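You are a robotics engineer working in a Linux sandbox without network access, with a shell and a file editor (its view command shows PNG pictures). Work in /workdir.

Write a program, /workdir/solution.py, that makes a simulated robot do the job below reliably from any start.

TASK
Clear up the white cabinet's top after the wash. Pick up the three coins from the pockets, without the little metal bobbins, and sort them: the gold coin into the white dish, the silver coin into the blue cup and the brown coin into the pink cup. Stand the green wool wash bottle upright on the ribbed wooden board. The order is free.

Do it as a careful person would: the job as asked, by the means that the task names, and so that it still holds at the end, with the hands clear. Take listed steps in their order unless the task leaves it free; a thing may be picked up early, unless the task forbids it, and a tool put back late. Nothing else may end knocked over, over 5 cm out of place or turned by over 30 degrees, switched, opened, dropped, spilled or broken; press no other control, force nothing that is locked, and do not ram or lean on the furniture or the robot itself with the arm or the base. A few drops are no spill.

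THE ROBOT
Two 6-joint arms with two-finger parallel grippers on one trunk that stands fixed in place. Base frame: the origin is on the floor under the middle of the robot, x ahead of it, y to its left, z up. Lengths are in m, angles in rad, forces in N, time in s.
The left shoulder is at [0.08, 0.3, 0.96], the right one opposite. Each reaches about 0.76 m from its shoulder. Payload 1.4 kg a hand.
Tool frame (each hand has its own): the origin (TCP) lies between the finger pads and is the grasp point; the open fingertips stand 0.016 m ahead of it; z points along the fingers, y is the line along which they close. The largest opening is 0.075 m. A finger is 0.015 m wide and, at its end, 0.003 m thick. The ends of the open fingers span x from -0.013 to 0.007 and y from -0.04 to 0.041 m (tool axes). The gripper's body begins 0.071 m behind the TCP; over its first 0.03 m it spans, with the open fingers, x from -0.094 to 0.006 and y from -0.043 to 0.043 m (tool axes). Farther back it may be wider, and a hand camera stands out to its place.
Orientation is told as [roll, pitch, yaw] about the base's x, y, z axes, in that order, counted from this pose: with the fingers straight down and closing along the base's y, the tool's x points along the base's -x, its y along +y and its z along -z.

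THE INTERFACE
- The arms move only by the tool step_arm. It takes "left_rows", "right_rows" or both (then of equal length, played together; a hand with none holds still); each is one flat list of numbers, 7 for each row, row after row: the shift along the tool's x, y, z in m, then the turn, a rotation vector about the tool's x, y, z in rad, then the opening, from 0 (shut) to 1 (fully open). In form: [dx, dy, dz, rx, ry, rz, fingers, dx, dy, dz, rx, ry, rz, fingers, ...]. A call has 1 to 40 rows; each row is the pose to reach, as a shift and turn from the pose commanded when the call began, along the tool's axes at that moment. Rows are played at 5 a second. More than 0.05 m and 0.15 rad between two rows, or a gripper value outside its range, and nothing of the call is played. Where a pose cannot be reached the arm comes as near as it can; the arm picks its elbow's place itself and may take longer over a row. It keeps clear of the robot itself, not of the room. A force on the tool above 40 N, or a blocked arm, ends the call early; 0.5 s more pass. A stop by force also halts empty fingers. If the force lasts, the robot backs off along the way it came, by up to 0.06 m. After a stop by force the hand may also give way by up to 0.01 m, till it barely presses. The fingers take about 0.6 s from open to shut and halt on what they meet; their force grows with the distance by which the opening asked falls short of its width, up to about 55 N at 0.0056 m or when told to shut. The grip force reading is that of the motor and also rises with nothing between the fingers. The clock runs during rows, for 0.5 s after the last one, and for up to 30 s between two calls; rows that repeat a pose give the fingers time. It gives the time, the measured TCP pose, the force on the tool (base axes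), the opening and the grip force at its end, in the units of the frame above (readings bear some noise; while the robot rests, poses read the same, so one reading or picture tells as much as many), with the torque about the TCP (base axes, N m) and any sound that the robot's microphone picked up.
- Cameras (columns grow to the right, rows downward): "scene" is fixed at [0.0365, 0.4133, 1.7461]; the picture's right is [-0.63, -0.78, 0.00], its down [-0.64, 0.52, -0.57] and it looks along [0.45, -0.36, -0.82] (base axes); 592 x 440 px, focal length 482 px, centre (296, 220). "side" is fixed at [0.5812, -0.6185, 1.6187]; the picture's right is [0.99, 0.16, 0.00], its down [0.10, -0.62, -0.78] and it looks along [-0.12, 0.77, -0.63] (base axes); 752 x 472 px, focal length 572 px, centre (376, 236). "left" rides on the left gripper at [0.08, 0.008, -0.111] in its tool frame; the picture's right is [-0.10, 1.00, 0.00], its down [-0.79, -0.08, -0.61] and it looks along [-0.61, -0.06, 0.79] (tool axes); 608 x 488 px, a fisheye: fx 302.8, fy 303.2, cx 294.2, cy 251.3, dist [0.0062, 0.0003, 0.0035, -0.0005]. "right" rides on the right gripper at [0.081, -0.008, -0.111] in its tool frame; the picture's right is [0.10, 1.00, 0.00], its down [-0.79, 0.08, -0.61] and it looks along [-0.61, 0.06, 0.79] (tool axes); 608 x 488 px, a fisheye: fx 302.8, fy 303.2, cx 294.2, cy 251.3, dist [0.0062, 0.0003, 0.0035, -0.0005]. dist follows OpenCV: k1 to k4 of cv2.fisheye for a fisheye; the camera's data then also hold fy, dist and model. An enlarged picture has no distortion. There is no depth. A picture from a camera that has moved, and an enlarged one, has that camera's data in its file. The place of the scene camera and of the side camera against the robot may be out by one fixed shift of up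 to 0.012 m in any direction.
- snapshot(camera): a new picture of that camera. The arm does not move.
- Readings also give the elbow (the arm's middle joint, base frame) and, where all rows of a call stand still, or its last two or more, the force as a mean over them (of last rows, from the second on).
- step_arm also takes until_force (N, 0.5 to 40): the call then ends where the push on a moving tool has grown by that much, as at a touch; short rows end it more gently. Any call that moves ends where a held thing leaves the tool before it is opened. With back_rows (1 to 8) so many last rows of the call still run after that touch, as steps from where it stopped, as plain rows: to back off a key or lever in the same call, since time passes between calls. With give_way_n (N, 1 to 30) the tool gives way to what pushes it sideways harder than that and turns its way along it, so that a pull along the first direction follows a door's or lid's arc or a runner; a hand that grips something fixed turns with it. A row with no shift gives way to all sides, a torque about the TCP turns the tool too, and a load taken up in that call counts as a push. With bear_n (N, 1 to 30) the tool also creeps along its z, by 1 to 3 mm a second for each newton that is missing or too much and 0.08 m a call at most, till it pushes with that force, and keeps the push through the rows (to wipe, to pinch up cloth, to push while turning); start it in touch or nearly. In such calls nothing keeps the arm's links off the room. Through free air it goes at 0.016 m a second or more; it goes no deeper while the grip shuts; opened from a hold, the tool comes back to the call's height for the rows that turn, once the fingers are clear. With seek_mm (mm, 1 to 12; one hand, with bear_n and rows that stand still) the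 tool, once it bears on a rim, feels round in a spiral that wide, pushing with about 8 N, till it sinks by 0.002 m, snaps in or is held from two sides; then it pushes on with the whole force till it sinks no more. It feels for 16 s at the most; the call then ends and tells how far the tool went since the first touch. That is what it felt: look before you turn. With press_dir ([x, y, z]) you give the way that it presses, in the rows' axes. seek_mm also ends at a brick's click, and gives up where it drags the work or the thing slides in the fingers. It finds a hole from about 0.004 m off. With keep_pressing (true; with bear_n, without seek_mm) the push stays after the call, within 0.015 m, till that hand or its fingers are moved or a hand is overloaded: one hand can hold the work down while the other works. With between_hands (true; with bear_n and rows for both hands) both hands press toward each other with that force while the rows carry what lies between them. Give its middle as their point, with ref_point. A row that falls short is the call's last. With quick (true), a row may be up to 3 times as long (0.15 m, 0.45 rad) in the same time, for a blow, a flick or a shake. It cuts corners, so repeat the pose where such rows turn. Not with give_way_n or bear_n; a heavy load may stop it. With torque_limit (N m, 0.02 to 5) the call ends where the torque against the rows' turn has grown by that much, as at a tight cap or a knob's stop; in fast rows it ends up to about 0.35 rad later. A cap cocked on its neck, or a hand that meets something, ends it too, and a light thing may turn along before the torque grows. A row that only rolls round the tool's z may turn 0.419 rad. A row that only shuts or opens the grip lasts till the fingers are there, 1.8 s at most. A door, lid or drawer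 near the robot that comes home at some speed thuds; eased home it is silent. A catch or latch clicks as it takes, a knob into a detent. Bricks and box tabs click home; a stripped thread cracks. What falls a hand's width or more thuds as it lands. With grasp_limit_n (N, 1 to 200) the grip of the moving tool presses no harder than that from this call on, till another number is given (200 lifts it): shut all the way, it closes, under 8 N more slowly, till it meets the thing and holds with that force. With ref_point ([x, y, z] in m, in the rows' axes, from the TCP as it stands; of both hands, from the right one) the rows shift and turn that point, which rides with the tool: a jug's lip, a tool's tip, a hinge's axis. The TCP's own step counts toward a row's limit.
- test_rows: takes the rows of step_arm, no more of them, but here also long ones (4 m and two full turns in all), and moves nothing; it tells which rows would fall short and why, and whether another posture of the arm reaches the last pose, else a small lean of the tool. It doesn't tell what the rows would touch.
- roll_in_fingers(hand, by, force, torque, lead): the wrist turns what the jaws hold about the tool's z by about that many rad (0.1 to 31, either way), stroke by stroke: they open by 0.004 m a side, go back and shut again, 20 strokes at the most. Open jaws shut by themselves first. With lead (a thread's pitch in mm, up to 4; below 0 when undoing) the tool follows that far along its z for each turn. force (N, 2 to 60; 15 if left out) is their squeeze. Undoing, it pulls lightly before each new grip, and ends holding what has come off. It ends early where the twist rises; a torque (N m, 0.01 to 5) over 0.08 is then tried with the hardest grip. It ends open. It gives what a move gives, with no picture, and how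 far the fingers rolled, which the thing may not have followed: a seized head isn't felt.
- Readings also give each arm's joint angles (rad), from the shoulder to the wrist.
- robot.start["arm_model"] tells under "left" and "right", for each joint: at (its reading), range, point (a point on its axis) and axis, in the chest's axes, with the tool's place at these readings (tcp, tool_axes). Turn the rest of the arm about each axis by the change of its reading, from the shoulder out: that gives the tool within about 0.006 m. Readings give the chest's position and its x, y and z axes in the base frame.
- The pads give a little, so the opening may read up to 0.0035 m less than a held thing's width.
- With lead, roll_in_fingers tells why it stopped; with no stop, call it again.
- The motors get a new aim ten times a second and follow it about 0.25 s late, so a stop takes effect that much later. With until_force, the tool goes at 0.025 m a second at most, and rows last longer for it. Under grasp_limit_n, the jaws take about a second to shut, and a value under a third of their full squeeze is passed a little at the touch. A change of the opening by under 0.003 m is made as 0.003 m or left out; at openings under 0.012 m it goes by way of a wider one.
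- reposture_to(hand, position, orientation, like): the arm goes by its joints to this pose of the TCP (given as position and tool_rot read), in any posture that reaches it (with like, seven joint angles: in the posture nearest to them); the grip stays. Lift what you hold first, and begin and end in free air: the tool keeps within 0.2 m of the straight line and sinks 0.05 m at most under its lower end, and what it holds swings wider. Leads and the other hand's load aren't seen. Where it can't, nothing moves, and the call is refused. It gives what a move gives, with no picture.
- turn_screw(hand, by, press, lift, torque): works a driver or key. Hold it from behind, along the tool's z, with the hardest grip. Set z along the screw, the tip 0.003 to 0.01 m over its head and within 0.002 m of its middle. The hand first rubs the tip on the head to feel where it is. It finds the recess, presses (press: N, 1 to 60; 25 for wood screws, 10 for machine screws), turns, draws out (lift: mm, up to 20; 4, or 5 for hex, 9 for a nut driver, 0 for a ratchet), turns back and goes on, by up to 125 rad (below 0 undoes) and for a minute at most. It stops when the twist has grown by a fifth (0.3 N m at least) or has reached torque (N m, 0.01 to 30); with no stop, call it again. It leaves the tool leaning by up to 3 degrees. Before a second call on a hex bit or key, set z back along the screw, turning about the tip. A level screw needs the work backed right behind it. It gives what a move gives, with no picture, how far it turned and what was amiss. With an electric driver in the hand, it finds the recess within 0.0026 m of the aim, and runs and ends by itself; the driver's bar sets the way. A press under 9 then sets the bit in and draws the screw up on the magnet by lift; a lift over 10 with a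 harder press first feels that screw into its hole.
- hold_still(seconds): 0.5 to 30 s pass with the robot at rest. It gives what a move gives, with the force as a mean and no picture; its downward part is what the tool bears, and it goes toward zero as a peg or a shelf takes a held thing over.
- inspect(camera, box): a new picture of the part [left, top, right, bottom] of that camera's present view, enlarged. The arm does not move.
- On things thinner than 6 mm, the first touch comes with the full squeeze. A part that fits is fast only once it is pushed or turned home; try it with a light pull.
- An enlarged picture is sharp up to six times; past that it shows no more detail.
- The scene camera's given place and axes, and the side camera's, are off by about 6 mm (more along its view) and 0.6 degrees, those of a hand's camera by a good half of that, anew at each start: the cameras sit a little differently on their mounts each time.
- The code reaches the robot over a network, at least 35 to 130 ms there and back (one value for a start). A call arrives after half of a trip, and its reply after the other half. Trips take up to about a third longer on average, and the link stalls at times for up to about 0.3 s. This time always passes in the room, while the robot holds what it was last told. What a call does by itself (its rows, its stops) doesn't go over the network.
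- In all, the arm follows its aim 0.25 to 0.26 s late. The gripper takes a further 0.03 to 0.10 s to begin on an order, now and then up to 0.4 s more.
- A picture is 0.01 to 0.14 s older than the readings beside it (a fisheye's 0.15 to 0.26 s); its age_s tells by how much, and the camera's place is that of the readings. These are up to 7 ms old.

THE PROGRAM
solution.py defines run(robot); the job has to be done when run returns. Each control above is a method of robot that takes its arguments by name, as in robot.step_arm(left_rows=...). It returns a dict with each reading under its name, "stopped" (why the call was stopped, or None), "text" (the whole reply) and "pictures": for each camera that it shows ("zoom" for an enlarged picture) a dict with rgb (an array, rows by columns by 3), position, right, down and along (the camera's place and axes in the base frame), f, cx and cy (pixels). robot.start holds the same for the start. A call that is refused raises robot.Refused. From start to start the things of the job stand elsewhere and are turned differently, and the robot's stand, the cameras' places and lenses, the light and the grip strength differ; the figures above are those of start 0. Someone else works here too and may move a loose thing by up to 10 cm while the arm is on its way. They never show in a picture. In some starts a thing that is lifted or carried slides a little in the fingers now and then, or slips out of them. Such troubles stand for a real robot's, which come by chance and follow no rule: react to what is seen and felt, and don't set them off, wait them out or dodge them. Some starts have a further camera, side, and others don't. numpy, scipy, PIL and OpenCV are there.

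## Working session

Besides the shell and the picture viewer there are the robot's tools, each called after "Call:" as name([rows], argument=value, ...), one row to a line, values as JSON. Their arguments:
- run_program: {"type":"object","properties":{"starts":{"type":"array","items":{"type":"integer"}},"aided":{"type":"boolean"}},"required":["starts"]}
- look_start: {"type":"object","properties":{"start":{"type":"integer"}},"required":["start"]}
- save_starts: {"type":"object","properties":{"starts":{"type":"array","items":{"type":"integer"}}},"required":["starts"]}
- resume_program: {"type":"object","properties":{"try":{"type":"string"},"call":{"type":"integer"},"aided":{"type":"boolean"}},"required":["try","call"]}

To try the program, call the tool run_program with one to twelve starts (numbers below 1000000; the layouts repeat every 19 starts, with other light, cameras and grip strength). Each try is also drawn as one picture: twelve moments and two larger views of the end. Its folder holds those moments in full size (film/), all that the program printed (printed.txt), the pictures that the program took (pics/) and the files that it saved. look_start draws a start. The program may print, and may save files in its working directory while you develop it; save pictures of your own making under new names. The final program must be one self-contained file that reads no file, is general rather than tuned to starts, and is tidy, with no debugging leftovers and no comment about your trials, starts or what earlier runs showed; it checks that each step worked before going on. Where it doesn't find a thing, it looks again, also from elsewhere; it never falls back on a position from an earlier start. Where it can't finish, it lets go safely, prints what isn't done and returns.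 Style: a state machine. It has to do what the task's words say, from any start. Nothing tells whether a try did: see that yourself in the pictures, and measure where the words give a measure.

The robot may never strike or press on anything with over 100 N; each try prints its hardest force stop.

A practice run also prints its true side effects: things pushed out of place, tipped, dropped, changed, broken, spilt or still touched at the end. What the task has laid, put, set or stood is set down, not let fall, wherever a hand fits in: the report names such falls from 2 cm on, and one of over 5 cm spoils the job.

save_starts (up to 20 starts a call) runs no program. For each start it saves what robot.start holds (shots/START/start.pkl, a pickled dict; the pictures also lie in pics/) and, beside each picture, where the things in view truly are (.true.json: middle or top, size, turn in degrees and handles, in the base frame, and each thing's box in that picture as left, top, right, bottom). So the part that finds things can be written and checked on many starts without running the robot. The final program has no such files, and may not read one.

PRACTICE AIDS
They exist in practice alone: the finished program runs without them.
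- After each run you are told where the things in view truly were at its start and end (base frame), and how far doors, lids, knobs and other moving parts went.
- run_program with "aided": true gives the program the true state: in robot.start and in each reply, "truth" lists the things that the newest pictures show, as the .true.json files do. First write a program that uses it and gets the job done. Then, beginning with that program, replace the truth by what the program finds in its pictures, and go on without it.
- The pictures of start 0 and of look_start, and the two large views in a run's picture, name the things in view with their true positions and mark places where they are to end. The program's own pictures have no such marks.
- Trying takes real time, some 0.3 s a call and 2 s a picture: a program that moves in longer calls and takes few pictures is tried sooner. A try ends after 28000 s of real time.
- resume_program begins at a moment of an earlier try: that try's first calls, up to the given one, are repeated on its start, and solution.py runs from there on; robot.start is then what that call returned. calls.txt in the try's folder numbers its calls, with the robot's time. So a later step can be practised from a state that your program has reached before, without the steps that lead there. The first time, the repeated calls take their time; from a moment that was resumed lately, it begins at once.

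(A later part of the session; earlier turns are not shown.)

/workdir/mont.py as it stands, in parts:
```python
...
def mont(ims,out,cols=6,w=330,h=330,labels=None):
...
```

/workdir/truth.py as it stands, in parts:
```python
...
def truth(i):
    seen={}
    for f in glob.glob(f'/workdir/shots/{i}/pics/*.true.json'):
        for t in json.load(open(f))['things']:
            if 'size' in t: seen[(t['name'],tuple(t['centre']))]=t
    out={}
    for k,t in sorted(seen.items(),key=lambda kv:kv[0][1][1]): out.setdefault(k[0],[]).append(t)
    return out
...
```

```bash
cd /workdir; d=$(ls -d runs/* | tail -1); cat $d/log.txt | sed 's/  */ /g; s/; the commanded.*//'
```

```text
right t 2.4 to [ 0.306 -0.2988 0.9841] err [-0.6 -0.5 2.6] [0. 0. 0.] F [-0.4, 0.0, -2.3] gap 0.075 0.0 mid [ 0. 1. 4. -5. 0. 0.] q [-0. 0.07 1.73 1.34 0.01 -0. ]
cmd [ 0.1 0.9788 1.0402 -0.8292 0. 0. ] joints [ 0.096 0.965 1.051 -0.82 0.0018 0. ] err mm [-1.4 -2.5 1.7] r 0.7036837016266152 1.1054 9.9
cmd [ 0.1 1.1258 0.7402 -0.6762 0. 0. ] joints [ 0.096 1.11 0.754 -0.686 0.0018 0. ] err mm [-2. -2.6 6.9] r 0.7272959788464006 1.1152 11.7
cmd [ 0.1 1.2238 0.5402 -0.5742 0. 0. ] joints [ 0.096 1.201 0.569 -0.592 0.0018 0. ] err mm [-2.5 -2.7 6.8] r 0.7369380225619533 1.1169 13.4
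cmd [ 0.1 1.2728 0.4402 -0.5232 0. 0. ] joints [ 0.098 1.237 0.494 -0.553 0.0018 0. ] err mm [-2.7 -2.6 7.2] r 0.7398727854055571 1.1179 15.2
cmd [ 0.1 1.2973 0.3902 -0.4977 0. 0. ] joints [ 0.096 1.285 0.398 -0.504 0.0018 0. ] err mm [-1.4 -2.4 7.5] r 0.74229056140031 1.1184 16.9
cmd [ 0.1 1.3218 0.3402 -0.4722 0. 0. ] joints [ 0.098 1.295 0.374 -0.49 0.0018 0. ] err mm [-1.9 -2.2 8. ] r 0.7426085562069179 1.119 18.7
cmd [ 0.1 1.3414 0.3002 -0.4518 0. 0. ] joints [ 0.098 1.295 0.374 -0.49 0.0018 0. ] err mm [-2.3 -2.2 7.9] r 0.7426182793508164 1.119 20.4
cmd [ 0.1 1.3561 0.2702 -0.4365 0. 0. ] joints [ 0.098 1.302 0.36 -0.483 0.0018 0. ] err mm [-2.2 -2. 7.7] r 0.7429363341721248 1.1188 22.2
cmd [ 0.1 1.2728 0.4402 -0.5232 0. 0. ] joints [ 0.098 1.283 0.445 -0.527 0.0018 0. ] err mm [ 2. -1.6 -9.5] r 0.7446477358888862 1.1012 23.9
cmd [ 0.1 1.0768 0.8402 -0.7272 0. 0. ] joints [ 0.098 1.096 0.833 -0.721 0.0018 0. ] err mm [ 3.2 -1.1 -12.1] r 0.7257813620626355 1.0949 25.7
cmd [ 0. -0.1006 1.71 0.9322 0. 0. ] joints [ 0.005 -0.094 1.709 0.927 -0.0002 0. ] err mm [ 2.2 1.5 -1.3] r 0.3222032875353479 1.0487 31.5
[ 0. -0.42 2.07 1.2 0. 0. ] [ 0.25 -0.3 1. ] every row is in reach
[ 0. -0.61 2.16 1.3 0. 0. ] [ 0.2 -0.3 1. ] every row is in reach
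[-0.26 -0.69 2.26 0.97 0.01 -0.01] [ 0.25 -0.35 1. ] every row is in reach
[ 0. -1.38 2.85 -0.23 0. 0. ] [ 0.3 -0.3 1.13] every row is in reach
[ 0. -0.94 2.84 -0.66 0. 0. ] [ 0.36 -0.3 1.13] every row is in reach
[-0.24 -0.18 2.49 -1.53 1.39 0.79] [ 0.36 -0.2 1.13] every row is in reach
[ 0.9 0.14 1.63 0.87 0. -0. ] [0.3 0. 1. ] every row is in reach
[ 0.69 0.18 1.94 0.83 0. -0. ] [ 0.3 -0.1 0.9] every row is in reach
[-0.82 -0.46 2.1 1.1 0.01 -0.02] [ 0.2 -0.45 1. ] every row is in reach
```

Call:
save_starts(starts=[19,20,21,22,25,26,30,32,36,55,101,202,303,404,505,606,1007,2008,30009,400010])

```text
shots/19: start.pkl, pics/000_scene.true.json, pics/000_right.true.json, pics/000_left.true.json, pics/000_side.true.json
shots/20: start.pkl, pics/000_scene.true.json, pics/000_right.true.json, pics/000_left.true.json, pics/000_side.true.json
shots/21: start.pkl, pics/000_scene.true.json, pics/000_right.true.json, pics/000_left.true.json, pics/000_side.true.json
shots/22: start.pkl, pics/000_scene.true.json, pics/000_right.true.json, pics/000_left.true.json, pics/000_side.true.json
shots/25: start.pkl, pics/000_scene.true.json, pics/000_right.true.json, pics/000_left.true.json, pics/000_side.true.json
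shots/26: start.pkl, pics/000_scene.true.json, pics/000_right.true.json, pics/000_left.true.json, pics/000_side.true.json
shots/30: start.pkl, pics/000_scene.true.json, pics/000_right.true.json, pics/000_left.true.json, pics/000_side.true.json
shots/32: start.pkl, pics/000_scene.true.json, pics/000_right.true.json, pics/000_left.true.json, pics/000_side.true.json
shots/36: start.pkl, pics/000_scene.true.json, pics/000_right.true.json, pics/000_left.true.json, pics/000_side.true.json
shots/55: start.pkl, pics/000_scene.true.json, pics/000_right.true.json, pics/000_left.true.json, pics/000_side.true.json
shots/101: start.pkl, pics/000_scene.true.json, pics/000_right.true.json, pics/000_left.true.json, pics/000_side.true.json
shots/202: start.pkl, pics/000_scene.true.json, pics/000_right.true.json, pics/000_left.true.json, pics/000_side.true.json
shots/303: start.pkl, pics/000_scene.true.json, pics/000_right.true.json, pics/000_left.true.json, pics/000_side.true.json
shots/404: start.pkl, pics/000_scene.true.json, pics/000_right.true.json, pics/000_left.true.json, pics/000_side.true.json
shots/505: start.pkl, pics/000_scene.true.json, pics/000_right.true.json, pics/000_left.true.json, pics/000_side.true.json
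shots/606: start.pkl, pics/000_scene.true.json, pics/000_right.true.json, pics/000_left.true.json, pics/000_side.true.json
shots/1007: start.pkl, pics/000_scene.true.json, pics/000_right.true.json, pics/000_left.true.json, pics/000_side.true.json
shots/2008: start.pkl, pics/000_scene.true.json, pics/000_right.true.json, pics/000_left.true.json, pics/000_side.true.json
shots/30009: start.pkl, pics/000_scene.true.json, pics/000_right.true.json, pics/000_left.true.json, pics/000_side.true.json
shots/400010: start.pkl, pics/000_scene.true.json, pics/000_right.true.json, pics/000_left.true.json, pics/000_side.true.json
```

```bash
cd /workdir && ls && ls dev runs shots && cat dev/base2.py && cat truth.py mont.py
```

```text
dev
m0.png
m1.png
mont.py
pics
runs
shots
show.py
solution.py
start0
truth.py
dev:
a1.py
a2.py
a3.py
base.py
base2.py
e1.py
e2.py
e3.py
e4.py
e5.py
e5h.py
e5h2.py
e5t.py
e6.py
hull.py

runs:
002_start0
003_start0
004_start0
005_start0
006_start0
007_start0
008_start0
009_start0
010_start0
011_start0
012_start0

shots:
0
1
10
1007
101
11
12
13
14
15
16
17
18
19
2
20
2008
202
21
22
25
26
3
30
30009
303
32
36
4
400010
404
5
505
55
6
606
7
8
9
import numpy as np, cv2, pickle
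from scipy.spatial.transform import Rotation as Rot
R_DOWN=np.diag([-1.,1,-1])
_log=open('log.txt','w')
def log(*a): print(*a,file=_log,flush=True)
np.set_printoptions(suppress=True,precision=4,linewidth=200)
def rotv(v): return cv2.Rodrigues(np.asarray(v,float))[0]
def logr(R): return Rot.from_matrix(R).as_rotvec()
def rpy(a): return Rot.from_euler('xyz',a).as_matrix()@R_DOWN
def torpy(R): return Rot.from_matrix(R@R_DOWN).as_euler('xyz')
def tool(head,tilt,roll=0.):
    return rotv([0,0,head])@rotv([0,-tilt,0])@R_DOWN@rotv([0,0,roll])
UPPER,FORE,BEND,WRIST=0.264,0.25224,0.2402,0.074
TCP=np.array([0.044,0,0.1663])
def fk(q,y0):
    q=np.asarray(q); c,s=np.cos(q[...,0]),np.sin(q[...,0]); o=0*c
    u=np.stack([c,s,o],-1); n=np.stack([-s,c,o],-1); Z=np.array([0,0,1.])
    d=lambda e: u*np.cos(e)[...,None]+Z*np.sin(e)[...,None]
    e1=np.pi/2-q[...,1]; e2=e1+BEND-q[...,2]; e4=e1-q[...,2]-q[...,3]
    sh=np.array([0.06,y0,0.96])+0.02*u; el=sh+UPPER*d(e1); j4=el+FORE*d(e2); f=d(e4); up=d(e4+np.pi/2); w=j4+WRIST*f
    c5,s5,c6,s6=[g(q[...,i])[...,None] for i in(4,5) for g in(np.cos,np.sin)]
    z=f*c5+n*s5; y5=n*c5-f*s5
    R=np.stack([y5*s6-up*c6,y5*c6+up*s6,z],-1)
    return w+R@TCP,R
def ik(p,R,y0):
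    w=p-R@TCP-[0.06,y0,0.96]; a1=np.arctan2(w[1],w[0]); u=np.array([np.cos(a1),np.sin(a1),0]); n=np.array([-u[1],u[0],0])
    z=R[:,2]; e4=np.arctan2(z[2],z@u); a5=np.arcsin(z@n)
    f=u*np.cos(e4)+[0,0,np.sin(e4)]; up=np.cross(f,n); y5=n*np.cos(a5)-f*np.sin(a5)
    a6=np.arctan2(R[:,0]@y5,-R[:,0]@up)
    r=w@u-0.02-WRIST*np.cos(e4); h=w[2]-WRIST*np.sin(e4); D=np.hypot(r,h)
    b=np.arccos(np.clip((D*D-UPPER**2-FORE**2)/(2*UPPER*FORE),-1,1))
    e1=np.arctan2(h,r)+np.arctan2(FORE*np.sin(b),UPPER+FORE*np.cos(b))
    return np.array([a1,np.pi/2-e1,b+BEND,e1-b-BEND-e4,a5,a6])
BAND=np.array([4,13,12,8,5,5])/1000
class Arm:
    def __init__(s,robot,hand):
        s.r=robot; s.h=hand; s.o=robot.start; s.y0=0.3 if hand=='left' else -0.3
        s.p,s.R=s.read(); s.g=1.; s.mid=np.zeros(6); s.dR=np.eye(3); s.dp=np.zeros(3)
    def read(s): return np.array(s.o[s.h+'_position']),rpy(s.o[s.h+'_tool_rot'])
    def q(s): return ik(*s.read(),s.y0)
    def true(s):
        p,R=s.read(); return p+R@s.dp,R@s.dR
    def toq(s,p,R):
        R=R@s.dR.T; return ik(p-R@s.dp,R,s.y0)
    def sync(s):
        s.p,s.R=s.read(); s.o=s.r.reposture_to(hand=s.h,position=list(s.p),orientation=list(torpy(s.R)))
    def play(s,Q,**kw):
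        P,Rs=fk(np.array(Q),s.y0); rows=[]
        for p,R in zip(P,Rs): rows+=list(s.R.T@(p-s.p))+list(logr(s.R.T@R))+[s.g]
        s.o=s.r.step_arm(**{s.h+'_rows':[float(x) for x in rows]},**kw); s.p,s.R=P[-1],Rs[-1]
        if s.o['stopped'] or 'out of reach' in s.o['text']: log('STOP',s.o['stopped'],[k for k in s.o if 'reach' in k]); s.p,s.R=s.read()
    def line(s,p,R=None,step=0.02,fix=0,**kw):
        p0,R0=s.true(); R=R0 if R is None else R; p=np.array(p,float); w=logr(R0.T@R)
        n=int(min(38,max(2,np.ceil(1.5*np.linalg.norm(p-p0)/step),np.ceil(np.linalg.norm(w)/0.06))))
        t=(1-np.cos(np.pi*np.arange(1,n+1)/n))/2
        Q=np.array([s.toq(p0+(p-p0)*a,R0@rotv(w*a)) for a in t]); q0=s.q()
        dq=np.diff(np.vstack([q0,Q]),axis=0); sg=np.zeros(6); C=[]; play=q0.copy()
        for q in Q:
            d=q-play; mv=np.abs(d)>0.002; sg=np.where(mv,np.sign(d),sg); play=np.where(mv,q,play); C.append(q+s.mid+sg*BAND)
        s.play(C+[C[-1]],**kw)
        qm=s.q(); moved=np.abs(qm-q0)>0.004
        if not s.o['stopped']: s.mid=np.where(moved&(sg!=0),0.5*s.mid+0.5*(C[-1]-qm-sg*BAND),s.mid)
        pt,Rt=s.true()
        log(s.h,'t',s.o['t'],'to',p,'err',((pt-p)*1000).round(1),np.degrees(logr(Rt@R.T)).round(1),'F',s.o[s.h+'_force'],'gap',s.o[s.h+'_finger_gap'],s.o[s.h+'_grip_force'],'mid',(s.mid*1000).round(0),'q',qm.round(2))
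        if fix and np.linalg.norm(pt-p)>0.0012: s.line(p,R,fix=fix-1)
    def grip(s,gap,n=3,**kw):
        s.g=gap/0.075; s.o=s.r.step_arm(**{s.h+'_rows':[0,0,0,0,0,0,s.g]*n},**kw); log('grip',gap,kw,s.o[s.h+'_finger_gap'],s.o[s.h+'_grip_force'],s.o['stopped'])
def proj(c,p):
    d=np.atleast_2d(p)-c['position']; x=d@c['right']; y=d@c['down']; z=d@c['along']
    if c.get('model')=='fisheye':
        r=np.hypot(x,y)+1e-12; th=np.arctan2(r,z); k=c['dist']; td=th*(1+k[0]*th**2+k[1]*th**4+k[2]*th**6+k[3]*th**8)
        return np.c_[c['cx']+c['f']*td*x/r,c['cy']+c['fy']*td*y/r]
    return np.c_[c['cx']+c['f']*x/z,c['cy']+c['f']*y/z]
def zoom(robot,cam,c,p,r):
    u,v=proj(c,p)[0]; h=r*c['f']/np.linalg.norm(np.array(p)-c['position']); H,W=c['rgb'].shape[:2]
    return robot.inspect(camera=cam,box=[int(max(0,u-h)),int(max(0,v-h)),int(min(W,u+h)),int(min(H,v+h))])['pictures']['zoom']
def things(o,name): return [t['centre']+[t['tilt']] for t in o['truth'] if name in t['name']]
import json,glob,numpy as np
def truth(i):
    seen={}
    for f in glob.glob(f'/workdir/shots/{i}/pics/*.true.json'):
        for t in json.load(open(f))['things']:
            if 'size' in t: seen[(t['name'],tuple(t['centre']))]=t
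    out={}
    for k,t in sorted(seen.items(),key=lambda kv:kv[0][1][1]): out.setdefault(k[0],[]).append(t)
    return out
if __name__=='__main__':
  for i in range(19):
    T=truth(i)
    b=T['wool wash bottle'][0]; bo=T['stain board'][0]
    def d(t): return [round(float(np.hypot(t['centre'][0]-0.06,t['centre'][1]-s)-0.02),3) for s in (0.3,-0.3)]
    print(i,'bottle',d(b),b['yaw'],'board',d(bo),'dish',d(T['trinket dish'][0]),'cups',[d(c) for c in T['dosing cup']],'coins',[d(c) for c in T['coin']])
  print(sorted({k for i in range(19) for k in truth(i)}))
import cv2,glob,numpy as np,sys
def mont(ims,out,cols=6,w=330,h=330,labels=None):
    cs=[]
    for i,im in enumerate(ims):
        if isinstance(im,str): im=cv2.imread(im)
        c=np.zeros((h,w,3),np.uint8); s=min(h/im.shape[0],w/im.shape[1]); im=cv2.resize(im,None,fx=s,fy=s,interpolation=cv2.INTER_AREA)[:h,:w]; c[:im.shape[0],:im.shape[1]]=im
        cv2.putText(c,str(labels[i] if labels else i),(3,14),0,0.5,(0,255,255),1); cs.append(c)
    while len(cs)%cols: cs.append(np.zeros((h,w,3),np.uint8))
    cv2.imwrite(out,np.vstack([np.hstack(cs[r:r+cols]) for r in range(0,len(cs),cols)]))
```

```bash
cd /workdir && cat dev/e6.py && cat dev/hull.py && cat shots/0/pics/000_scene.true.json | head -c 5000
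```

```text
def run(robot):
    A=Arm(robot,'right'); A.line(A.true()[0]+[0,0,0.1]); A.sync()
    def jmove(qb,n):
        qa=ik(A.p,A.R,A.y0); A.play([qa+(qb-qa)*(1-np.cos(np.pi*k/n))/2 for k in range(1,n+1)]+[qb])
        j=np.array(A.o['right_joint angles'])[[0,1,3,4,5,6]]-[0,0,0,0,np.pi/2,0]; j[4]*=-1
        p,R=A.read(); log('cmd',qb,'joints',j,'err mm',((p-A.p)*1000).round(1),'r',np.hypot(p[0]-0.06,p[1]+0.3)-0.02,p[2],A.o['t'])
    def stretched(b,el=0.2): return np.array([0.1,np.pi/2-el-b*0.49,b+BEND,-b*0.51-0.181-BEND,0,0])
    jmove(stretched(0.8),30)
    for b in (0.5,0.3,0.2,0.15,0.1,0.06,0.03,0.2,0.6): jmove(stretched(b),5)
    def test(q):
        p,R=fk(np.array(q),A.y0); o=robot.test_rows(right_rows=[float(x) for x in list(A.R.T@(p-A.p))+list(logr(A.R.T@R))+[1]]); log(np.round(q,2),p.round(2),o['text'][:170])
    jmove(ik(np.array([0.4,-0.3,1.05]),tool(0,0.6),A.y0),25)
    for p,t,h in [([0.25,-0.3,1.0],0.3,0),([0.2,-0.3,1.0],0.3,0),([0.25,-0.35,1.0],0.6,-0.25),([0.3,-0.3,1.13],1.9,0),([0.36,-0.3,1.13],1.9,0),([0.36,-0.2,1.13],1.7,1.2),([0.3,0.0,1.0],0.5,0.9),([0.3,-0.1,0.9],0.2,0.7),([0.2,-0.45,1.0],0.4,-0.8)]:
        test(ik(np.array(p),tool(h,t),A.y0))
import sys; sys.path.insert(0,'.')
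exec(open('dev/base.py').read())
import json
from truth import truth
from scipy.optimize import least_squares
from scipy import ndimage as ndi
def truecam(i,cam):
    s=pickle.load(open(f'shots/{i}/start.pkl','rb')); c=s['pictures'][cam]; H,W=c['rgb'].shape[:2]
    T=[t for t in json.load(open(f'shots/{i}/pics/000_{cam}.true.json'))['things'] if 'box' in t and t['name'] in('coin','trinket dish','wool wash bottle cap','bleach jug cap','dosing cup') and t['box'][0]>0 and t['box'][1]>0 and t['box'][2]<W-1 and t['box'][3]<H-1]
    P=np.array([t['centre'] for t in T]); uv=np.array([[(t['box'][0]+t['box'][2])/2,(t['box'][1]+t['box'][3])/2] for t in T])
    def mk(x):
        Q=rotv(x[:3]); d=dict(c); d['position']=c['position']+x[3:]
        for k in('right','down','along'): d[k]=Q@c[k]
        return d
    r=least_squares(lambda x: np.r_[(proj(mk(x),P)-uv).ravel()/0.6,x[:3]/0.008,x[3:]/0.007],np.zeros(6))
    return mk(r.x)
if __name__=='__main__':
  for name,lo,hi,ext in [('wool wash bottle',35,90,(0.08,0.05,0.3)),('bleach jug',17,32,(0.12,0.08,0.4))]:
    g=np.mgrid[-ext[0]:ext[0]:0.002,-ext[1]:ext[1]:0.002,0:ext[2]:0.004]; P=g.reshape(3,-1).T; ins=np.zeros(len(P)); out=np.zeros(len(P))
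    for i in range(19):
        t=truth(i)[name][0]; R=rotv([0,0,np.radians(t['yaw'])])
        for cam in('scene','side'):
            c=truecam(i,cam); hsv=cv2.cvtColor(c['rgb'],cv2.COLOR_RGB2HSV); H,W=hsv.shape[:2]
            m=(hsv[...,0]>=lo)&(hsv[...,0]<=hi)&(hsv[...,1]>(50 if lo>30 else 130))
            m=ndi.binary_fill_holes(ndi.binary_closing(m,iterations=2))
            bg=~m&(hsv[...,1]<70)&(hsv[...,2]>70)
            uv=proj(c,P@R.T+[t['centre'][0],t['centre'][1],0.87]); u=np.floor(uv[:,0]).astype(int); v=np.floor(uv[:,1]).astype(int); ok=(u>=0)&(u<W)&(v>=0)&(v<H)
            ins[ok]+=m[v[ok],u[ok]]; out[ok]+=bg[v[ok],u[ok]]
    V=((out<=0.16*(ins+out))&(ins>5)).reshape(g.shape[1:])
    print(name)
    for k in range(0,V.shape[2],3 if lo>30 else 6):
        s=V[:,:,k]
        if s.sum()>3:
            xs=g[0,:,0,0][s.any(1)]; ys=g[1,0,:,0][s.any(0)]
            print('z %.3f x %.0f %.0f y %.0f %.0f  width at x='%(g[2,0,0,k],xs.min()*1e3,xs.max()*1e3,ys.min()*1e3,ys.max()*1e3),[int(s[j].sum()*2) for j in range(5,s.shape[0]-4,5)])
{"time_s": 0.0, "things": [{"name": "coin", "centre": [0.46, -0.035, 0.883], "size": [0.024, 0.024, 0.002], "yaw": -90.0, "tilt": 0, "foot_top_z": [0.881, 0.884], "box": [332, 215, 344, 225]}, {"name": "trinket dish", "centre": [0.633, -0.052, 0.882], "size": [0.11, 0.11, 0.024], "yaw": -148.0, "tilt": 0, "foot_top_z": [0.87, 0.894], "box": [271, 149, 317, 185]}, {"name": "coin", "centre": [0.44, 0.045, 0.883], "size": [0.024, 0.024, 0.002], "yaw": -90.0, "tilt": 0, "foot_top_z": [0.881, 0.884], "box": [310, 241, 322, 251]}, {"name": "dosing cup", "centre": [0.668, 0.099, 0.901], "size": [0.062, 0.06, 0.062], "yaw": -83.0, "tilt": 0, "foot_top_z": [0.87, 0.932], "box": [217, 168, 245, 205]}, {"name": "coin", "centre": [0.44, 0.125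, 0.883], "size": [0.024, 0.024, 0.002], "yaw": -90.0, "tilt": 0, "foot_top_z": [0.881, 0.884], "box": [280, 261, 292, 272]}, {"name": "dosing cup", "centre": [0.64, 0.184, 0.901], "size": [0.062, 0.06, 0.062], "yaw": -104.0, "tilt": 0, "foot_top_z": [0.87, 0.932], "box": [191, 195, 221, 233]}, {"name": "wool wash bottle", "centre": [0.743, 0.211, 0.993], "size": [0.119, 0.07, 0.246], "yaw": 85.0, "tilt": 0, "foot_top_z": [0.87, 1.116], "box": [126, 123, 200, 216]}, {"name": "stain board", "centre": [0.44, 0.345, 0.879], "size": [0.12, 0.16, 0.018], "yaw": -117.0, "tilt": 0, "foot_top_z": [0.87, 0.888], "box": [161, 293, 222, 380]}, {"name": "bobbin", "centre": [0.44, 0.125, 0.876], "size": [0.021, 0.02, 0.012], "yaw": -90.0, "tilt": 0, "foot_top_z": [0.87, 0.881]}, {"name": "steel bobbin", "centre": [0.44, 0.045, 0.876], "size": [0.021, 0.02, 0.012], "yaw": -90.0, "tilt": 0, "foot_top_z": [0.87, 0.881]}, {"name": "steel bobbin", "centre": [0.46, -0.035, 0.876], "size": [0.021, 0.02, 0.012], "yaw": -90.0, "tilt": 0, "foot_top_z": [0.87, 0.881]}, {"name": "washer cancel button", "centre": [0.33, 0.614, 0.75], "handles": [[0.326, 0.614, 0.75]], "moves": "slides", "axis": [1.0, 0.0, 0.0], "now": -0.0, "shut_open": [0.0, 0.004]}, {"name": "bleach jug", "centre": [0.62, 0.369, 1.053], "size": [0.189, 0.117, 0.362], "yaw": -90.0, "tilt": 0, "foot_top_z": [0.872, 1.234], "box": [35, 156, 184, 312]}, {"name": "washer start button", "centre": [0.33, 0.662, 0.75], "handles": [[0.326, 0.662, 0.75]], "moves": "slides", "axis": [1.0, 0.0, 0.0], "now": -0.0, "shut_open": [0.0, 0.004]}, {"name": "butane regulator", "centre": [0.587, 0.295, 0.609], "handles": [[0.57, 0.295, 0.612]], "moves": "turns", "axis": [0.0, 0.0, 1.0], "pivot": [0.6, 0.295, 0.596], "now": 0.0, "shut_open": [90.0,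 0.0]}, {"name": "limescale remover bottle", "centre": [0.448, -0.146, 0.555], "size": [0.068, 0.068, 0.23], "yaw": -94.0, "tilt": 0, "foot_top_z": [0.44, 0.67], "box": [351, 250, 373, 269]}]}
```

```bash
cd /workdir && python -c "
from truth import truth
import pickle,numpy as np,os
ids=sorted(int(d) for d in os.listdir('shots'))
for i in ids:
    s=pickle.load(open(f'shots/{i}/start.pkl','rb')); T=truth(i)
    def f(n): return [tuple(np.round(t['centre'][:2],2)) for t in T.get(n,[])]
    g=lambda n:' '.join('(%.2f,%.2f)'%p for p in f(n))
    print(i,i%19,'side' in s['pictures'],'sc',np.round(s['pictures']['scene']['position'],2),'| coins',g('coin'),'cups',g('dosing cup'),'dish',g('trinket dish'),'bot',g('wool wash bottle'),'board',g('stain board'),'jug',g('bleach jug'))
" | sed 's/np.float64//g'; python -c "
import pickle
s=pickle.load(open('/workdir/shots/0/start.pkl','rb'))
print(s.keys()); print(s['text']); print({k:{a:(b if a!='rgb' else b.shape) for a,b in v.items()} for k,v in s['pictures'].items()})"
```

```text
0 0 True sc [0.04 0.41 1.75] | coins (0.46,-0.04) (0.44,0.04) (0.44,0.12) cups (0.67,0.10) (0.64,0.18) dish (0.63,-0.05) bot (0.74,0.21) board (0.44,0.34) jug (0.62,0.37)
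1 1 True sc [ 0.74 -0.66  1.57] | coins (0.46,-0.12) (0.44,-0.04) (0.44,0.04) cups (0.51,0.02) (0.45,0.10) dish (0.50,-0.23) bot (0.80,0.11) board (0.46,0.30) jug (0.62,0.37)
2 2 True sc [0.55 0.66 1.58] | coins (0.52,-0.10) (0.50,-0.02) (0.50,0.06) cups (0.70,-0.00) (0.60,0.11) dish (0.63,-0.12) bot (0.76,0.24) board (0.59,0.24) jug (0.72,0.47)
3 3 True sc [ 0.74 -0.61  1.6 ] | coins (0.46,0.02) (0.44,0.10) (0.44,0.18) cups (0.54,0.15) (0.59,0.27) dish (0.57,-0.12) bot (0.77,0.16) board (0.44,0.47) jug (0.62,0.47)
4 4 True sc [ 0.32 -0.57  1.69] | coins (0.58,-0.15) (0.56,-0.07) (0.56,0.01) cups (0.73,-0.04) (0.70,0.06) dish (0.75,-0.18) bot (0.80,0.20) board (0.58,0.20) jug (0.62,0.42)
5 5 True sc [ 0.65 -0.46  1.75] | coins (0.51,-0.05) (0.49,0.03) (0.49,0.11) cups (0.72,0.05) (0.58,0.08) dish (0.64,-0.12) bot (0.74,0.18) board (0.53,0.40) jug (0.67,0.42)
6 6 True sc [0.26 0.59 1.63] | coins (0.54,-0.25) (0.52,-0.17) (0.52,-0.09) cups (0.59,-0.05) (0.48,0.00) dish (0.64,-0.30) bot (0.82,-0.16) board (0.66,0.09) jug (0.57,0.32)
7 7 True sc [ 0.7  -0.7   1.52] | coins (0.46,-0.17) (0.44,-0.09) (0.44,-0.01) cups (0.60,-0.10) (0.51,0.03) dish (0.62,-0.25) bot (0.77,0.00) board (0.44,0.18) jug (0.62,0.37)
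8 8 True sc [ 0.22 -0.65  2.05] | coins (0.46,-0.08) (0.44,0.00) (0.44,0.08) cups (0.60,-0.04) (0.60,0.21) dish (0.65,-0.22) bot (0.72,0.11) board (0.44,0.29) jug (0.62,0.37)
9 9 True sc [0.59 0.52 1.73] | coins (0.52,-0.15) (0.50,-0.07) (0.50,0.01) cups (0.58,-0.04) (0.65,0.15) dish (0.68,-0.18) bot (0.80,0.17) board (0.41,0.17) jug (0.57,0.42)
10 10 True sc [0.6  0.6  1.63] | coins (0.56,-0.15) (0.54,-0.07) (0.54,0.01) cups (0.62,-0.04) (0.64,0.06) dish (0.78,-0.09) bot (0.76,0.18) board (0.48,0.15) jug (0.57,0.42)
11 11 True sc [0.48 0.69 1.61] | coins (0.41,-0.16) (0.39,-0.08) (0.39,-0.00) cups (0.52,-0.05) (0.53,0.08) dish (0.51,-0.22) bot (0.71,-0.04) board (0.39,0.23) jug (0.57,0.32)
12 12 True sc [ 0.14 -0.53  1.62] | coins (0.53,-0.15) (0.51,-0.07) (0.51,0.01) cups (0.59,-0.14) (0.58,0.05) dish (0.76,-0.17) bot (0.72,0.15) board (0.48,0.20) jug (0.62,0.42)
13 13 True sc [0.53 0.6  1.69] | coins (0.55,-0.10) (0.52,-0.02) (0.52,0.06) cups (0.65,-0.12) (0.61,0.11) dish (0.76,-0.08) bot (0.80,0.06) board (0.62,0.25) jug (0.67,0.47)
14 14 True sc [ 0.14 -0.35  1.73] | coins (0.41,-0.13) (0.39,-0.05) (0.39,0.03) cups (0.48,-0.06) (0.47,0.03) dish (0.68,-0.08) bot (0.64,0.11) board (0.42,0.25) jug (0.57,0.32)
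15 15 True sc [ 0.63 -0.64  1.62] | coins (0.46,0.05) (0.44,0.13) (0.44,0.21) cups (0.66,0.19) (0.54,0.26) dish (0.65,-0.01) bot (0.79,0.20) board (0.47,0.44) jug (0.62,0.47)
16 16 True sc [ 0.11 -0.43  1.64] | coins (0.41,-0.08) (0.39,-0.00) (0.39,0.08) cups (0.46,0.02) (0.49,0.13) dish (0.62,-0.13) bot (0.74,0.17) board (0.43,0.27) jug (0.57,0.32)
17 17 True sc [0.48 0.76 1.6 ] | coins (0.42,-0.20) (0.40,-0.12) (0.40,-0.04) cups (0.63,0.01) (0.49,0.06) dish (0.67,-0.22) bot (0.65,0.10) board (0.46,0.27) jug (0.62,0.37)
18 18 True sc [ 0.75 -0.65  1.5 ] | coins (0.46,-0.09) (0.44,-0.01) (0.44,0.07) cups (0.64,0.04) (0.54,0.12) dish (0.56,-0.15) bot (0.74,0.25) board (0.45,0.29) jug (0.62,0.37)
19 0 True sc [-0.16  0.49  2.03] | coins (0.46,-0.04) (0.44,0.04) (0.44,0.12) cups (0.67,0.10) (0.64,0.18) dish (0.63,-0.05) bot (0.74,0.21) board (0.44,0.34) jug (0.62,0.37)
20 1 True sc [ 0.51 -0.65  1.63] | coins (0.46,-0.12) (0.44,-0.04) (0.44,0.04) cups (0.51,0.02) (0.45,0.10) dish (0.50,-0.23) bot (0.80,0.11) board (0.46,0.30) jug (0.62,0.37)
21 2 True sc [ 0.75 -0.64  1.55] | coins (0.52,-0.10) (0.50,-0.02) (0.50,0.06) cups (0.70,-0.00) (0.60,0.11) dish (0.63,-0.12) bot (0.76,0.24) board (0.59,0.24) jug (0.72,0.47)
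22 3 True sc [ 0.48 -0.55  1.73] | coins (0.46,0.02) (0.44,0.10) (0.44,0.18) cups (0.54,0.15) (0.59,0.27) dish (0.57,-0.12) bot (0.77,0.16) board (0.44,0.47) jug (0.62,0.47)
25 6 True sc [ 0.71 -0.75  1.58] | coins (0.54,-0.25) (0.52,-0.17) (0.52,-0.09) cups (0.59,-0.05) (0.48,0.00) dish (0.64,-0.30) bot (0.82,-0.16) board (0.66,0.09) jug (0.57,0.32)
26 7 True sc [ 0.5  -0.54  1.72] | coins (0.46,-0.17) (0.44,-0.09) (0.44,-0.01) cups (0.60,-0.10) (0.51,0.03) dish (0.62,-0.25) bot (0.77,0.00) board (0.44,0.18) jug (0.62,0.37)
30 11 True sc [0.24 0.52 1.73] | coins (0.41,-0.16) (0.39,-0.08) (0.39,-0.00) cups (0.52,-0.05) (0.53,0.08) dish (0.51,-0.22) bot (0.71,-0.04) board (0.39,0.23) jug (0.57,0.32)
32 13 True sc [ 0.54 -0.62  1.61] | coins (0.55,-0.10) (0.52,-0.02) (0.52,0.06) cups (0.65,-0.12) (0.61,0.11) dish (0.76,-0.08) bot (0.80,0.06) board (0.62,0.25) jug (0.67,0.47)
36 17 True sc [ 0.56 -0.56  1.74] | coins (0.42,-0.20) (0.40,-0.12) (0.40,-0.04) cups (0.63,0.01) (0.49,0.06) dish (0.67,-0.22) bot (0.65,0.10) board (0.46,0.27) jug (0.62,0.37)
55 17 True sc [ 0.77 -0.69  1.52] | coins (0.42,-0.20) (0.40,-0.12) (0.40,-0.04) cups (0.63,0.01) (0.49,0.06) dish (0.67,-0.22) bot (0.65,0.10) board (0.46,0.27) jug (0.62,0.37)
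101 6 True sc [ 0.25 -0.62  1.66] | coins (0.54,-0.25) (0.52,-0.17) (0.52,-0.09) cups (0.59,-0.05) (0.48,0.00) dish (0.64,-0.30) bot (0.82,-0.16) board (0.66,0.09) jug (0.57,0.32)
202 12 True sc [0.63 0.67 1.62] | coins (0.53,-0.15) (0.51,-0.07) (0.51,0.01) cups (0.59,-0.14) (0.58,0.05) dish (0.76,-0.17) bot (0.72,0.15) board (0.48,0.20) jug (0.62,0.42)
303 18 True sc [ 0.08 -0.49  1.61] | coins (0.46,-0.09) (0.44,-0.01) (0.44,0.07) cups (0.64,0.04) (0.54,0.12) dish (0.56,-0.15) bot (0.74,0.25) board (0.45,0.29) jug (0.62,0.37)
404 5 True sc [0.22 0.52 1.78] | coins (0.51,-0.05) (0.49,0.03) (0.49,0.11) cups (0.72,0.05) (0.58,0.08) dish (0.64,-0.12) bot (0.74,0.18) board (0.53,0.40) jug (0.67,0.42)
505 11 True sc [0.47 0.62 1.69] | coins (0.41,-0.16) (0.39,-0.08) (0.39,-0.00) cups (0.52,-0.05) (0.53,0.08) dish (0.51,-0.22) bot (0.71,-0.04) board (0.39,0.23) jug (0.57,0.32)
606 17 True sc [ 0.52 -0.58  1.73] | coins (0.42,-0.20) (0.40,-0.12) (0.40,-0.04) cups (0.63,0.01) (0.49,0.06) dish (0.67,-0.22) bot (0.65,0.10) board (0.46,0.27) jug (0.62,0.37)
1007 0 True sc [0.19 0.5  1.78] | coins (0.46,-0.04) (0.44,0.04) (0.44,0.12) cups (0.67,0.10) (0.64,0.18) dish (0.63,-0.05) bot (0.74,0.21) board (0.44,0.34) jug (0.62,0.37)
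2008 13 True sc [0.64 0.69 1.59] | coins (0.55,-0.10) (0.52,-0.02) (0.52,0.06) cups (0.65,-0.12) (0.61,0.11) dish (0.76,-0.08) bot (0.80,0.06) board (0.62,0.25) jug (0.67,0.47)
30009 8 True sc [ 0.42 -0.67  2.07] | coins (0.46,-0.08) (0.44,0.00) (0.44,0.08) cups (0.60,-0.04) (0.60,0.21) dish (0.65,-0.22) bot (0.72,0.11) board (0.44,0.29) jug (0.62,0.37)
400010 3 True sc [ 0.33 -0.62  1.62] | coins (0.46,0.02) (0.44,0.10) (0.44,0.18) cups (0.54,0.15) (0.59,0.27) dish (0.57,-0.12) bot (0.77,0.16) board (0.44,0.47) jug (0.62,0.47)
dict_keys(['stopped', 'text', 't', 'left_position', 'left_tool_rot', 'left_force', 'left_moment', 'left_finger_gap', 'left_grip_force', 'left_joint angles', 'left_elbow', 'right_position', 'right_tool_rot', 'right_force', 'right_moment', 'right_finger_gap', 'right_grip_force', 'right_joint angles', 'right_elbow', 'chest position', 'chest axes', 'pictures', 'arm_model'])
t: 0.0
left_position: [0.3042, 0.2996, 0.8871]
left_tool_rot: [-0.005, 0.007, -0.002]
left_force: [0.1, 1.3, -0.7]
left_moment: [-0.04, -0.03, -0.01]
left_finger_gap: 0.075
left_grip_force: 0.0
left_joint angles: [-0.002, 0.136, 0.0, 2.059, 0.953, 1.566, -0.003]
left_elbow: [0.1159, 0.3, 1.2223]
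right_position: [0.306, -0.2988, 0.8841]
right_tool_rot: [0.007, 0.0, 0.004]
right_force: [-0.8, 0.0, 0.4]
right_moment: [0.01, 0.0, 0.01]
right_finger_gap: 0.075
right_grip_force: 0.0
right_joint angles: [0.0, 0.14, 0.0, 2.066, 0.935, 1.564, -0.003]
right_elbow: [0.1171, -0.2999, 1.2211]
chest position: [0.0001, -0.0001, 0.96]
chest axes: [[1.0, 0.0, 0.0], [0.0, 1.0, 0.0], [0.0, 0.0, 1.0]]
{'scene': {'position': array([0.0365, 0.4133, 1.7461]), 'right': array([-0.6297, -0.7769,  0.    ]), 'down': array([-0.636 ,  0.5155, -0.5743]), 'along': array([ 0.4461, -0.3616, -0.8187]), 'f': 481.6, 'cx': 296.0, 'cy': 220.0, 'age_s': 0.067, 'rgb': (440, 592, 3)}, 'right': {'position': array([ 0.2255, -0.3071,  0.9943]), 'right': array([-0.1001,  0.995 ,  0.0068]), 'down': array([0.7867, 0.0748, 0.6128]), 'along': array([ 0.6093,  0.0667, -0.7902]), 'f': 302.8, 'cx': 294.2, 'cy': 251.3, 'fy': 303.2, 'dist': array([ 0.0062,  0.0003,  0.0035, -0.0005]), 'model': 'fisheye', 'age_s': 0.226, 'rgb': (488, 608, 3)}, 'left': {'position': array([0.2244, 0.309 , 0.999 ]), 'right': array([ 0.1008,  0.9949, -0.0051]), 'down': array([ 0.791 , -0.077 ,  0.6069]), 'along': array([ 0.6034, -0.0653, -0.7947]), 'f': 302.8, 'cx': 294.2, 'cy': 251.3, 'fy': 303.2, 'dist': array([ 0.0062,  0.0003,  0.0035, -0.0005]), 'model': 'fisheye', 'age_s': 0.246, 'rgb': (488, 608, 3)}, 'side': {'position': array([ 0.5812, -0.6185,  1.6187]), 'right': array([0.9875, 0.1574, 0.    ]), 'down': array([ 0.0984, -0.6173, -0.7805]), 'along': array([-0.1228,  0.7708, -0.6251]), 'f': 571.6, 'cx': 376.0, 'cy': 236.0, 'age_s': 0.075, 'rgb': (472, 752, 3)}}
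```

View /workdir/start0/pics/000_scene.png

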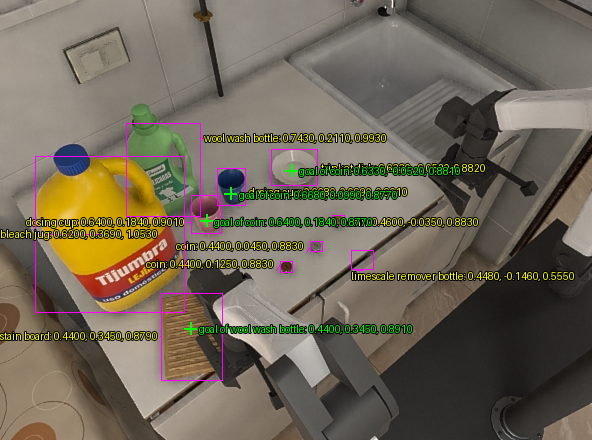

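View /workdir/start0/pics/000_side.png

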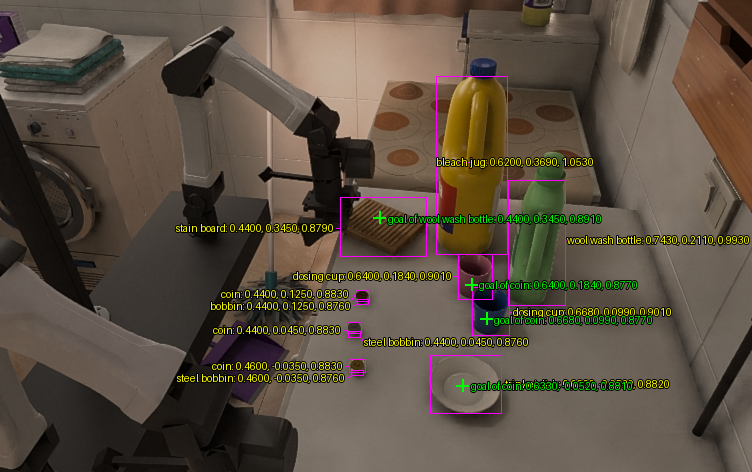

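```bash
cd /workdir && ls runs/003_start0/pics runs/005_start0/pics | head -120 && python -c "
from mont import mont
import glob
f=sorted(glob.glob('runs/003_start0/pics/*.png'))
mont(f[:18],'m0.png',6,320,280,[x.split('/')[-1] for x in f])
f=sorted(glob.glob('runs/005_start0/pics/*.png'))
mont(f[:24],'m1.png',6,320,320,[x.split('/')[-1] for x in f])
"
```

```text
runs/003_start0/pics:
000_left.json
000_left.png
000_right.json
000_right.png
000_scene.json
000_scene.png
000_side.json
000_side.png
003_left.json
003_left.png
004_zoom.json
004_zoom.png
005_zoom.json
005_zoom.png
008_left.json
008_left.png
009_zoom.json
009_zoom.png
010_zoom.json
010_zoom.png
012_left.json
012_left.png
013_zoom.json
013_zoom.png
014_zoom.json
014_zoom.png
017_left.json
017_left.png
018_zoom.json
018_zoom.png
019_zoom.json
019_zoom.png
021_left.json
021_left.png
022_zoom.json
022_zoom.png
023_zoom.json
023_zoom.png
025_left.json
025_left.png
026_zoom.json
026_zoom.png
027_zoom.json
027_zoom.png
030_left.json
030_left.png
031_zoom.json
031_zoom.png
032_zoom.json
032_zoom.png
035_left.json
035_left.png
036_zoom.json
036_zoom.png
037_zoom.json
037_zoom.png
039_left.json
039_left.png
040_zoom.json
040_zoom.png
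041_zoom.json
041_zoom.png
044_left.json
044_left.png
045_zoom.json
045_zoom.png
046_zoom.json
046_zoom.png
047_zoom.json
047_zoom.png

runs/005_start0/pics:
000_left.json
000_left.png
000_right.json
000_right.png
000_scene.json
000_scene.png
000_side.json
000_side.png
009_zoom.json
009_zoom.png
010_zoom.json
010_zoom.png
011_side.json
011_side.png
016_zoom.json
016_zoom.png
017_zoom.json
017_zoom.png
018_side.json
018_side.png
021_zoom.json
021_zoom.png
022_zoom.json
022_zoom.png
023_side.json
023_side.png
025_zoom.json
025_zoom.png
026_zoom.json
026_zoom.png
027_side.json
027_side.png
034_zoom.json
034_zoom.png
035_zoom.json
035_zoom.png
036_side.json
036_side.png
039_zoom.json
039_zoom.png
040_zoom.json
040_zoom.png
041_side.json
041_side.png
051_zoom.json
051_zoom.png
052_zoom.json
```

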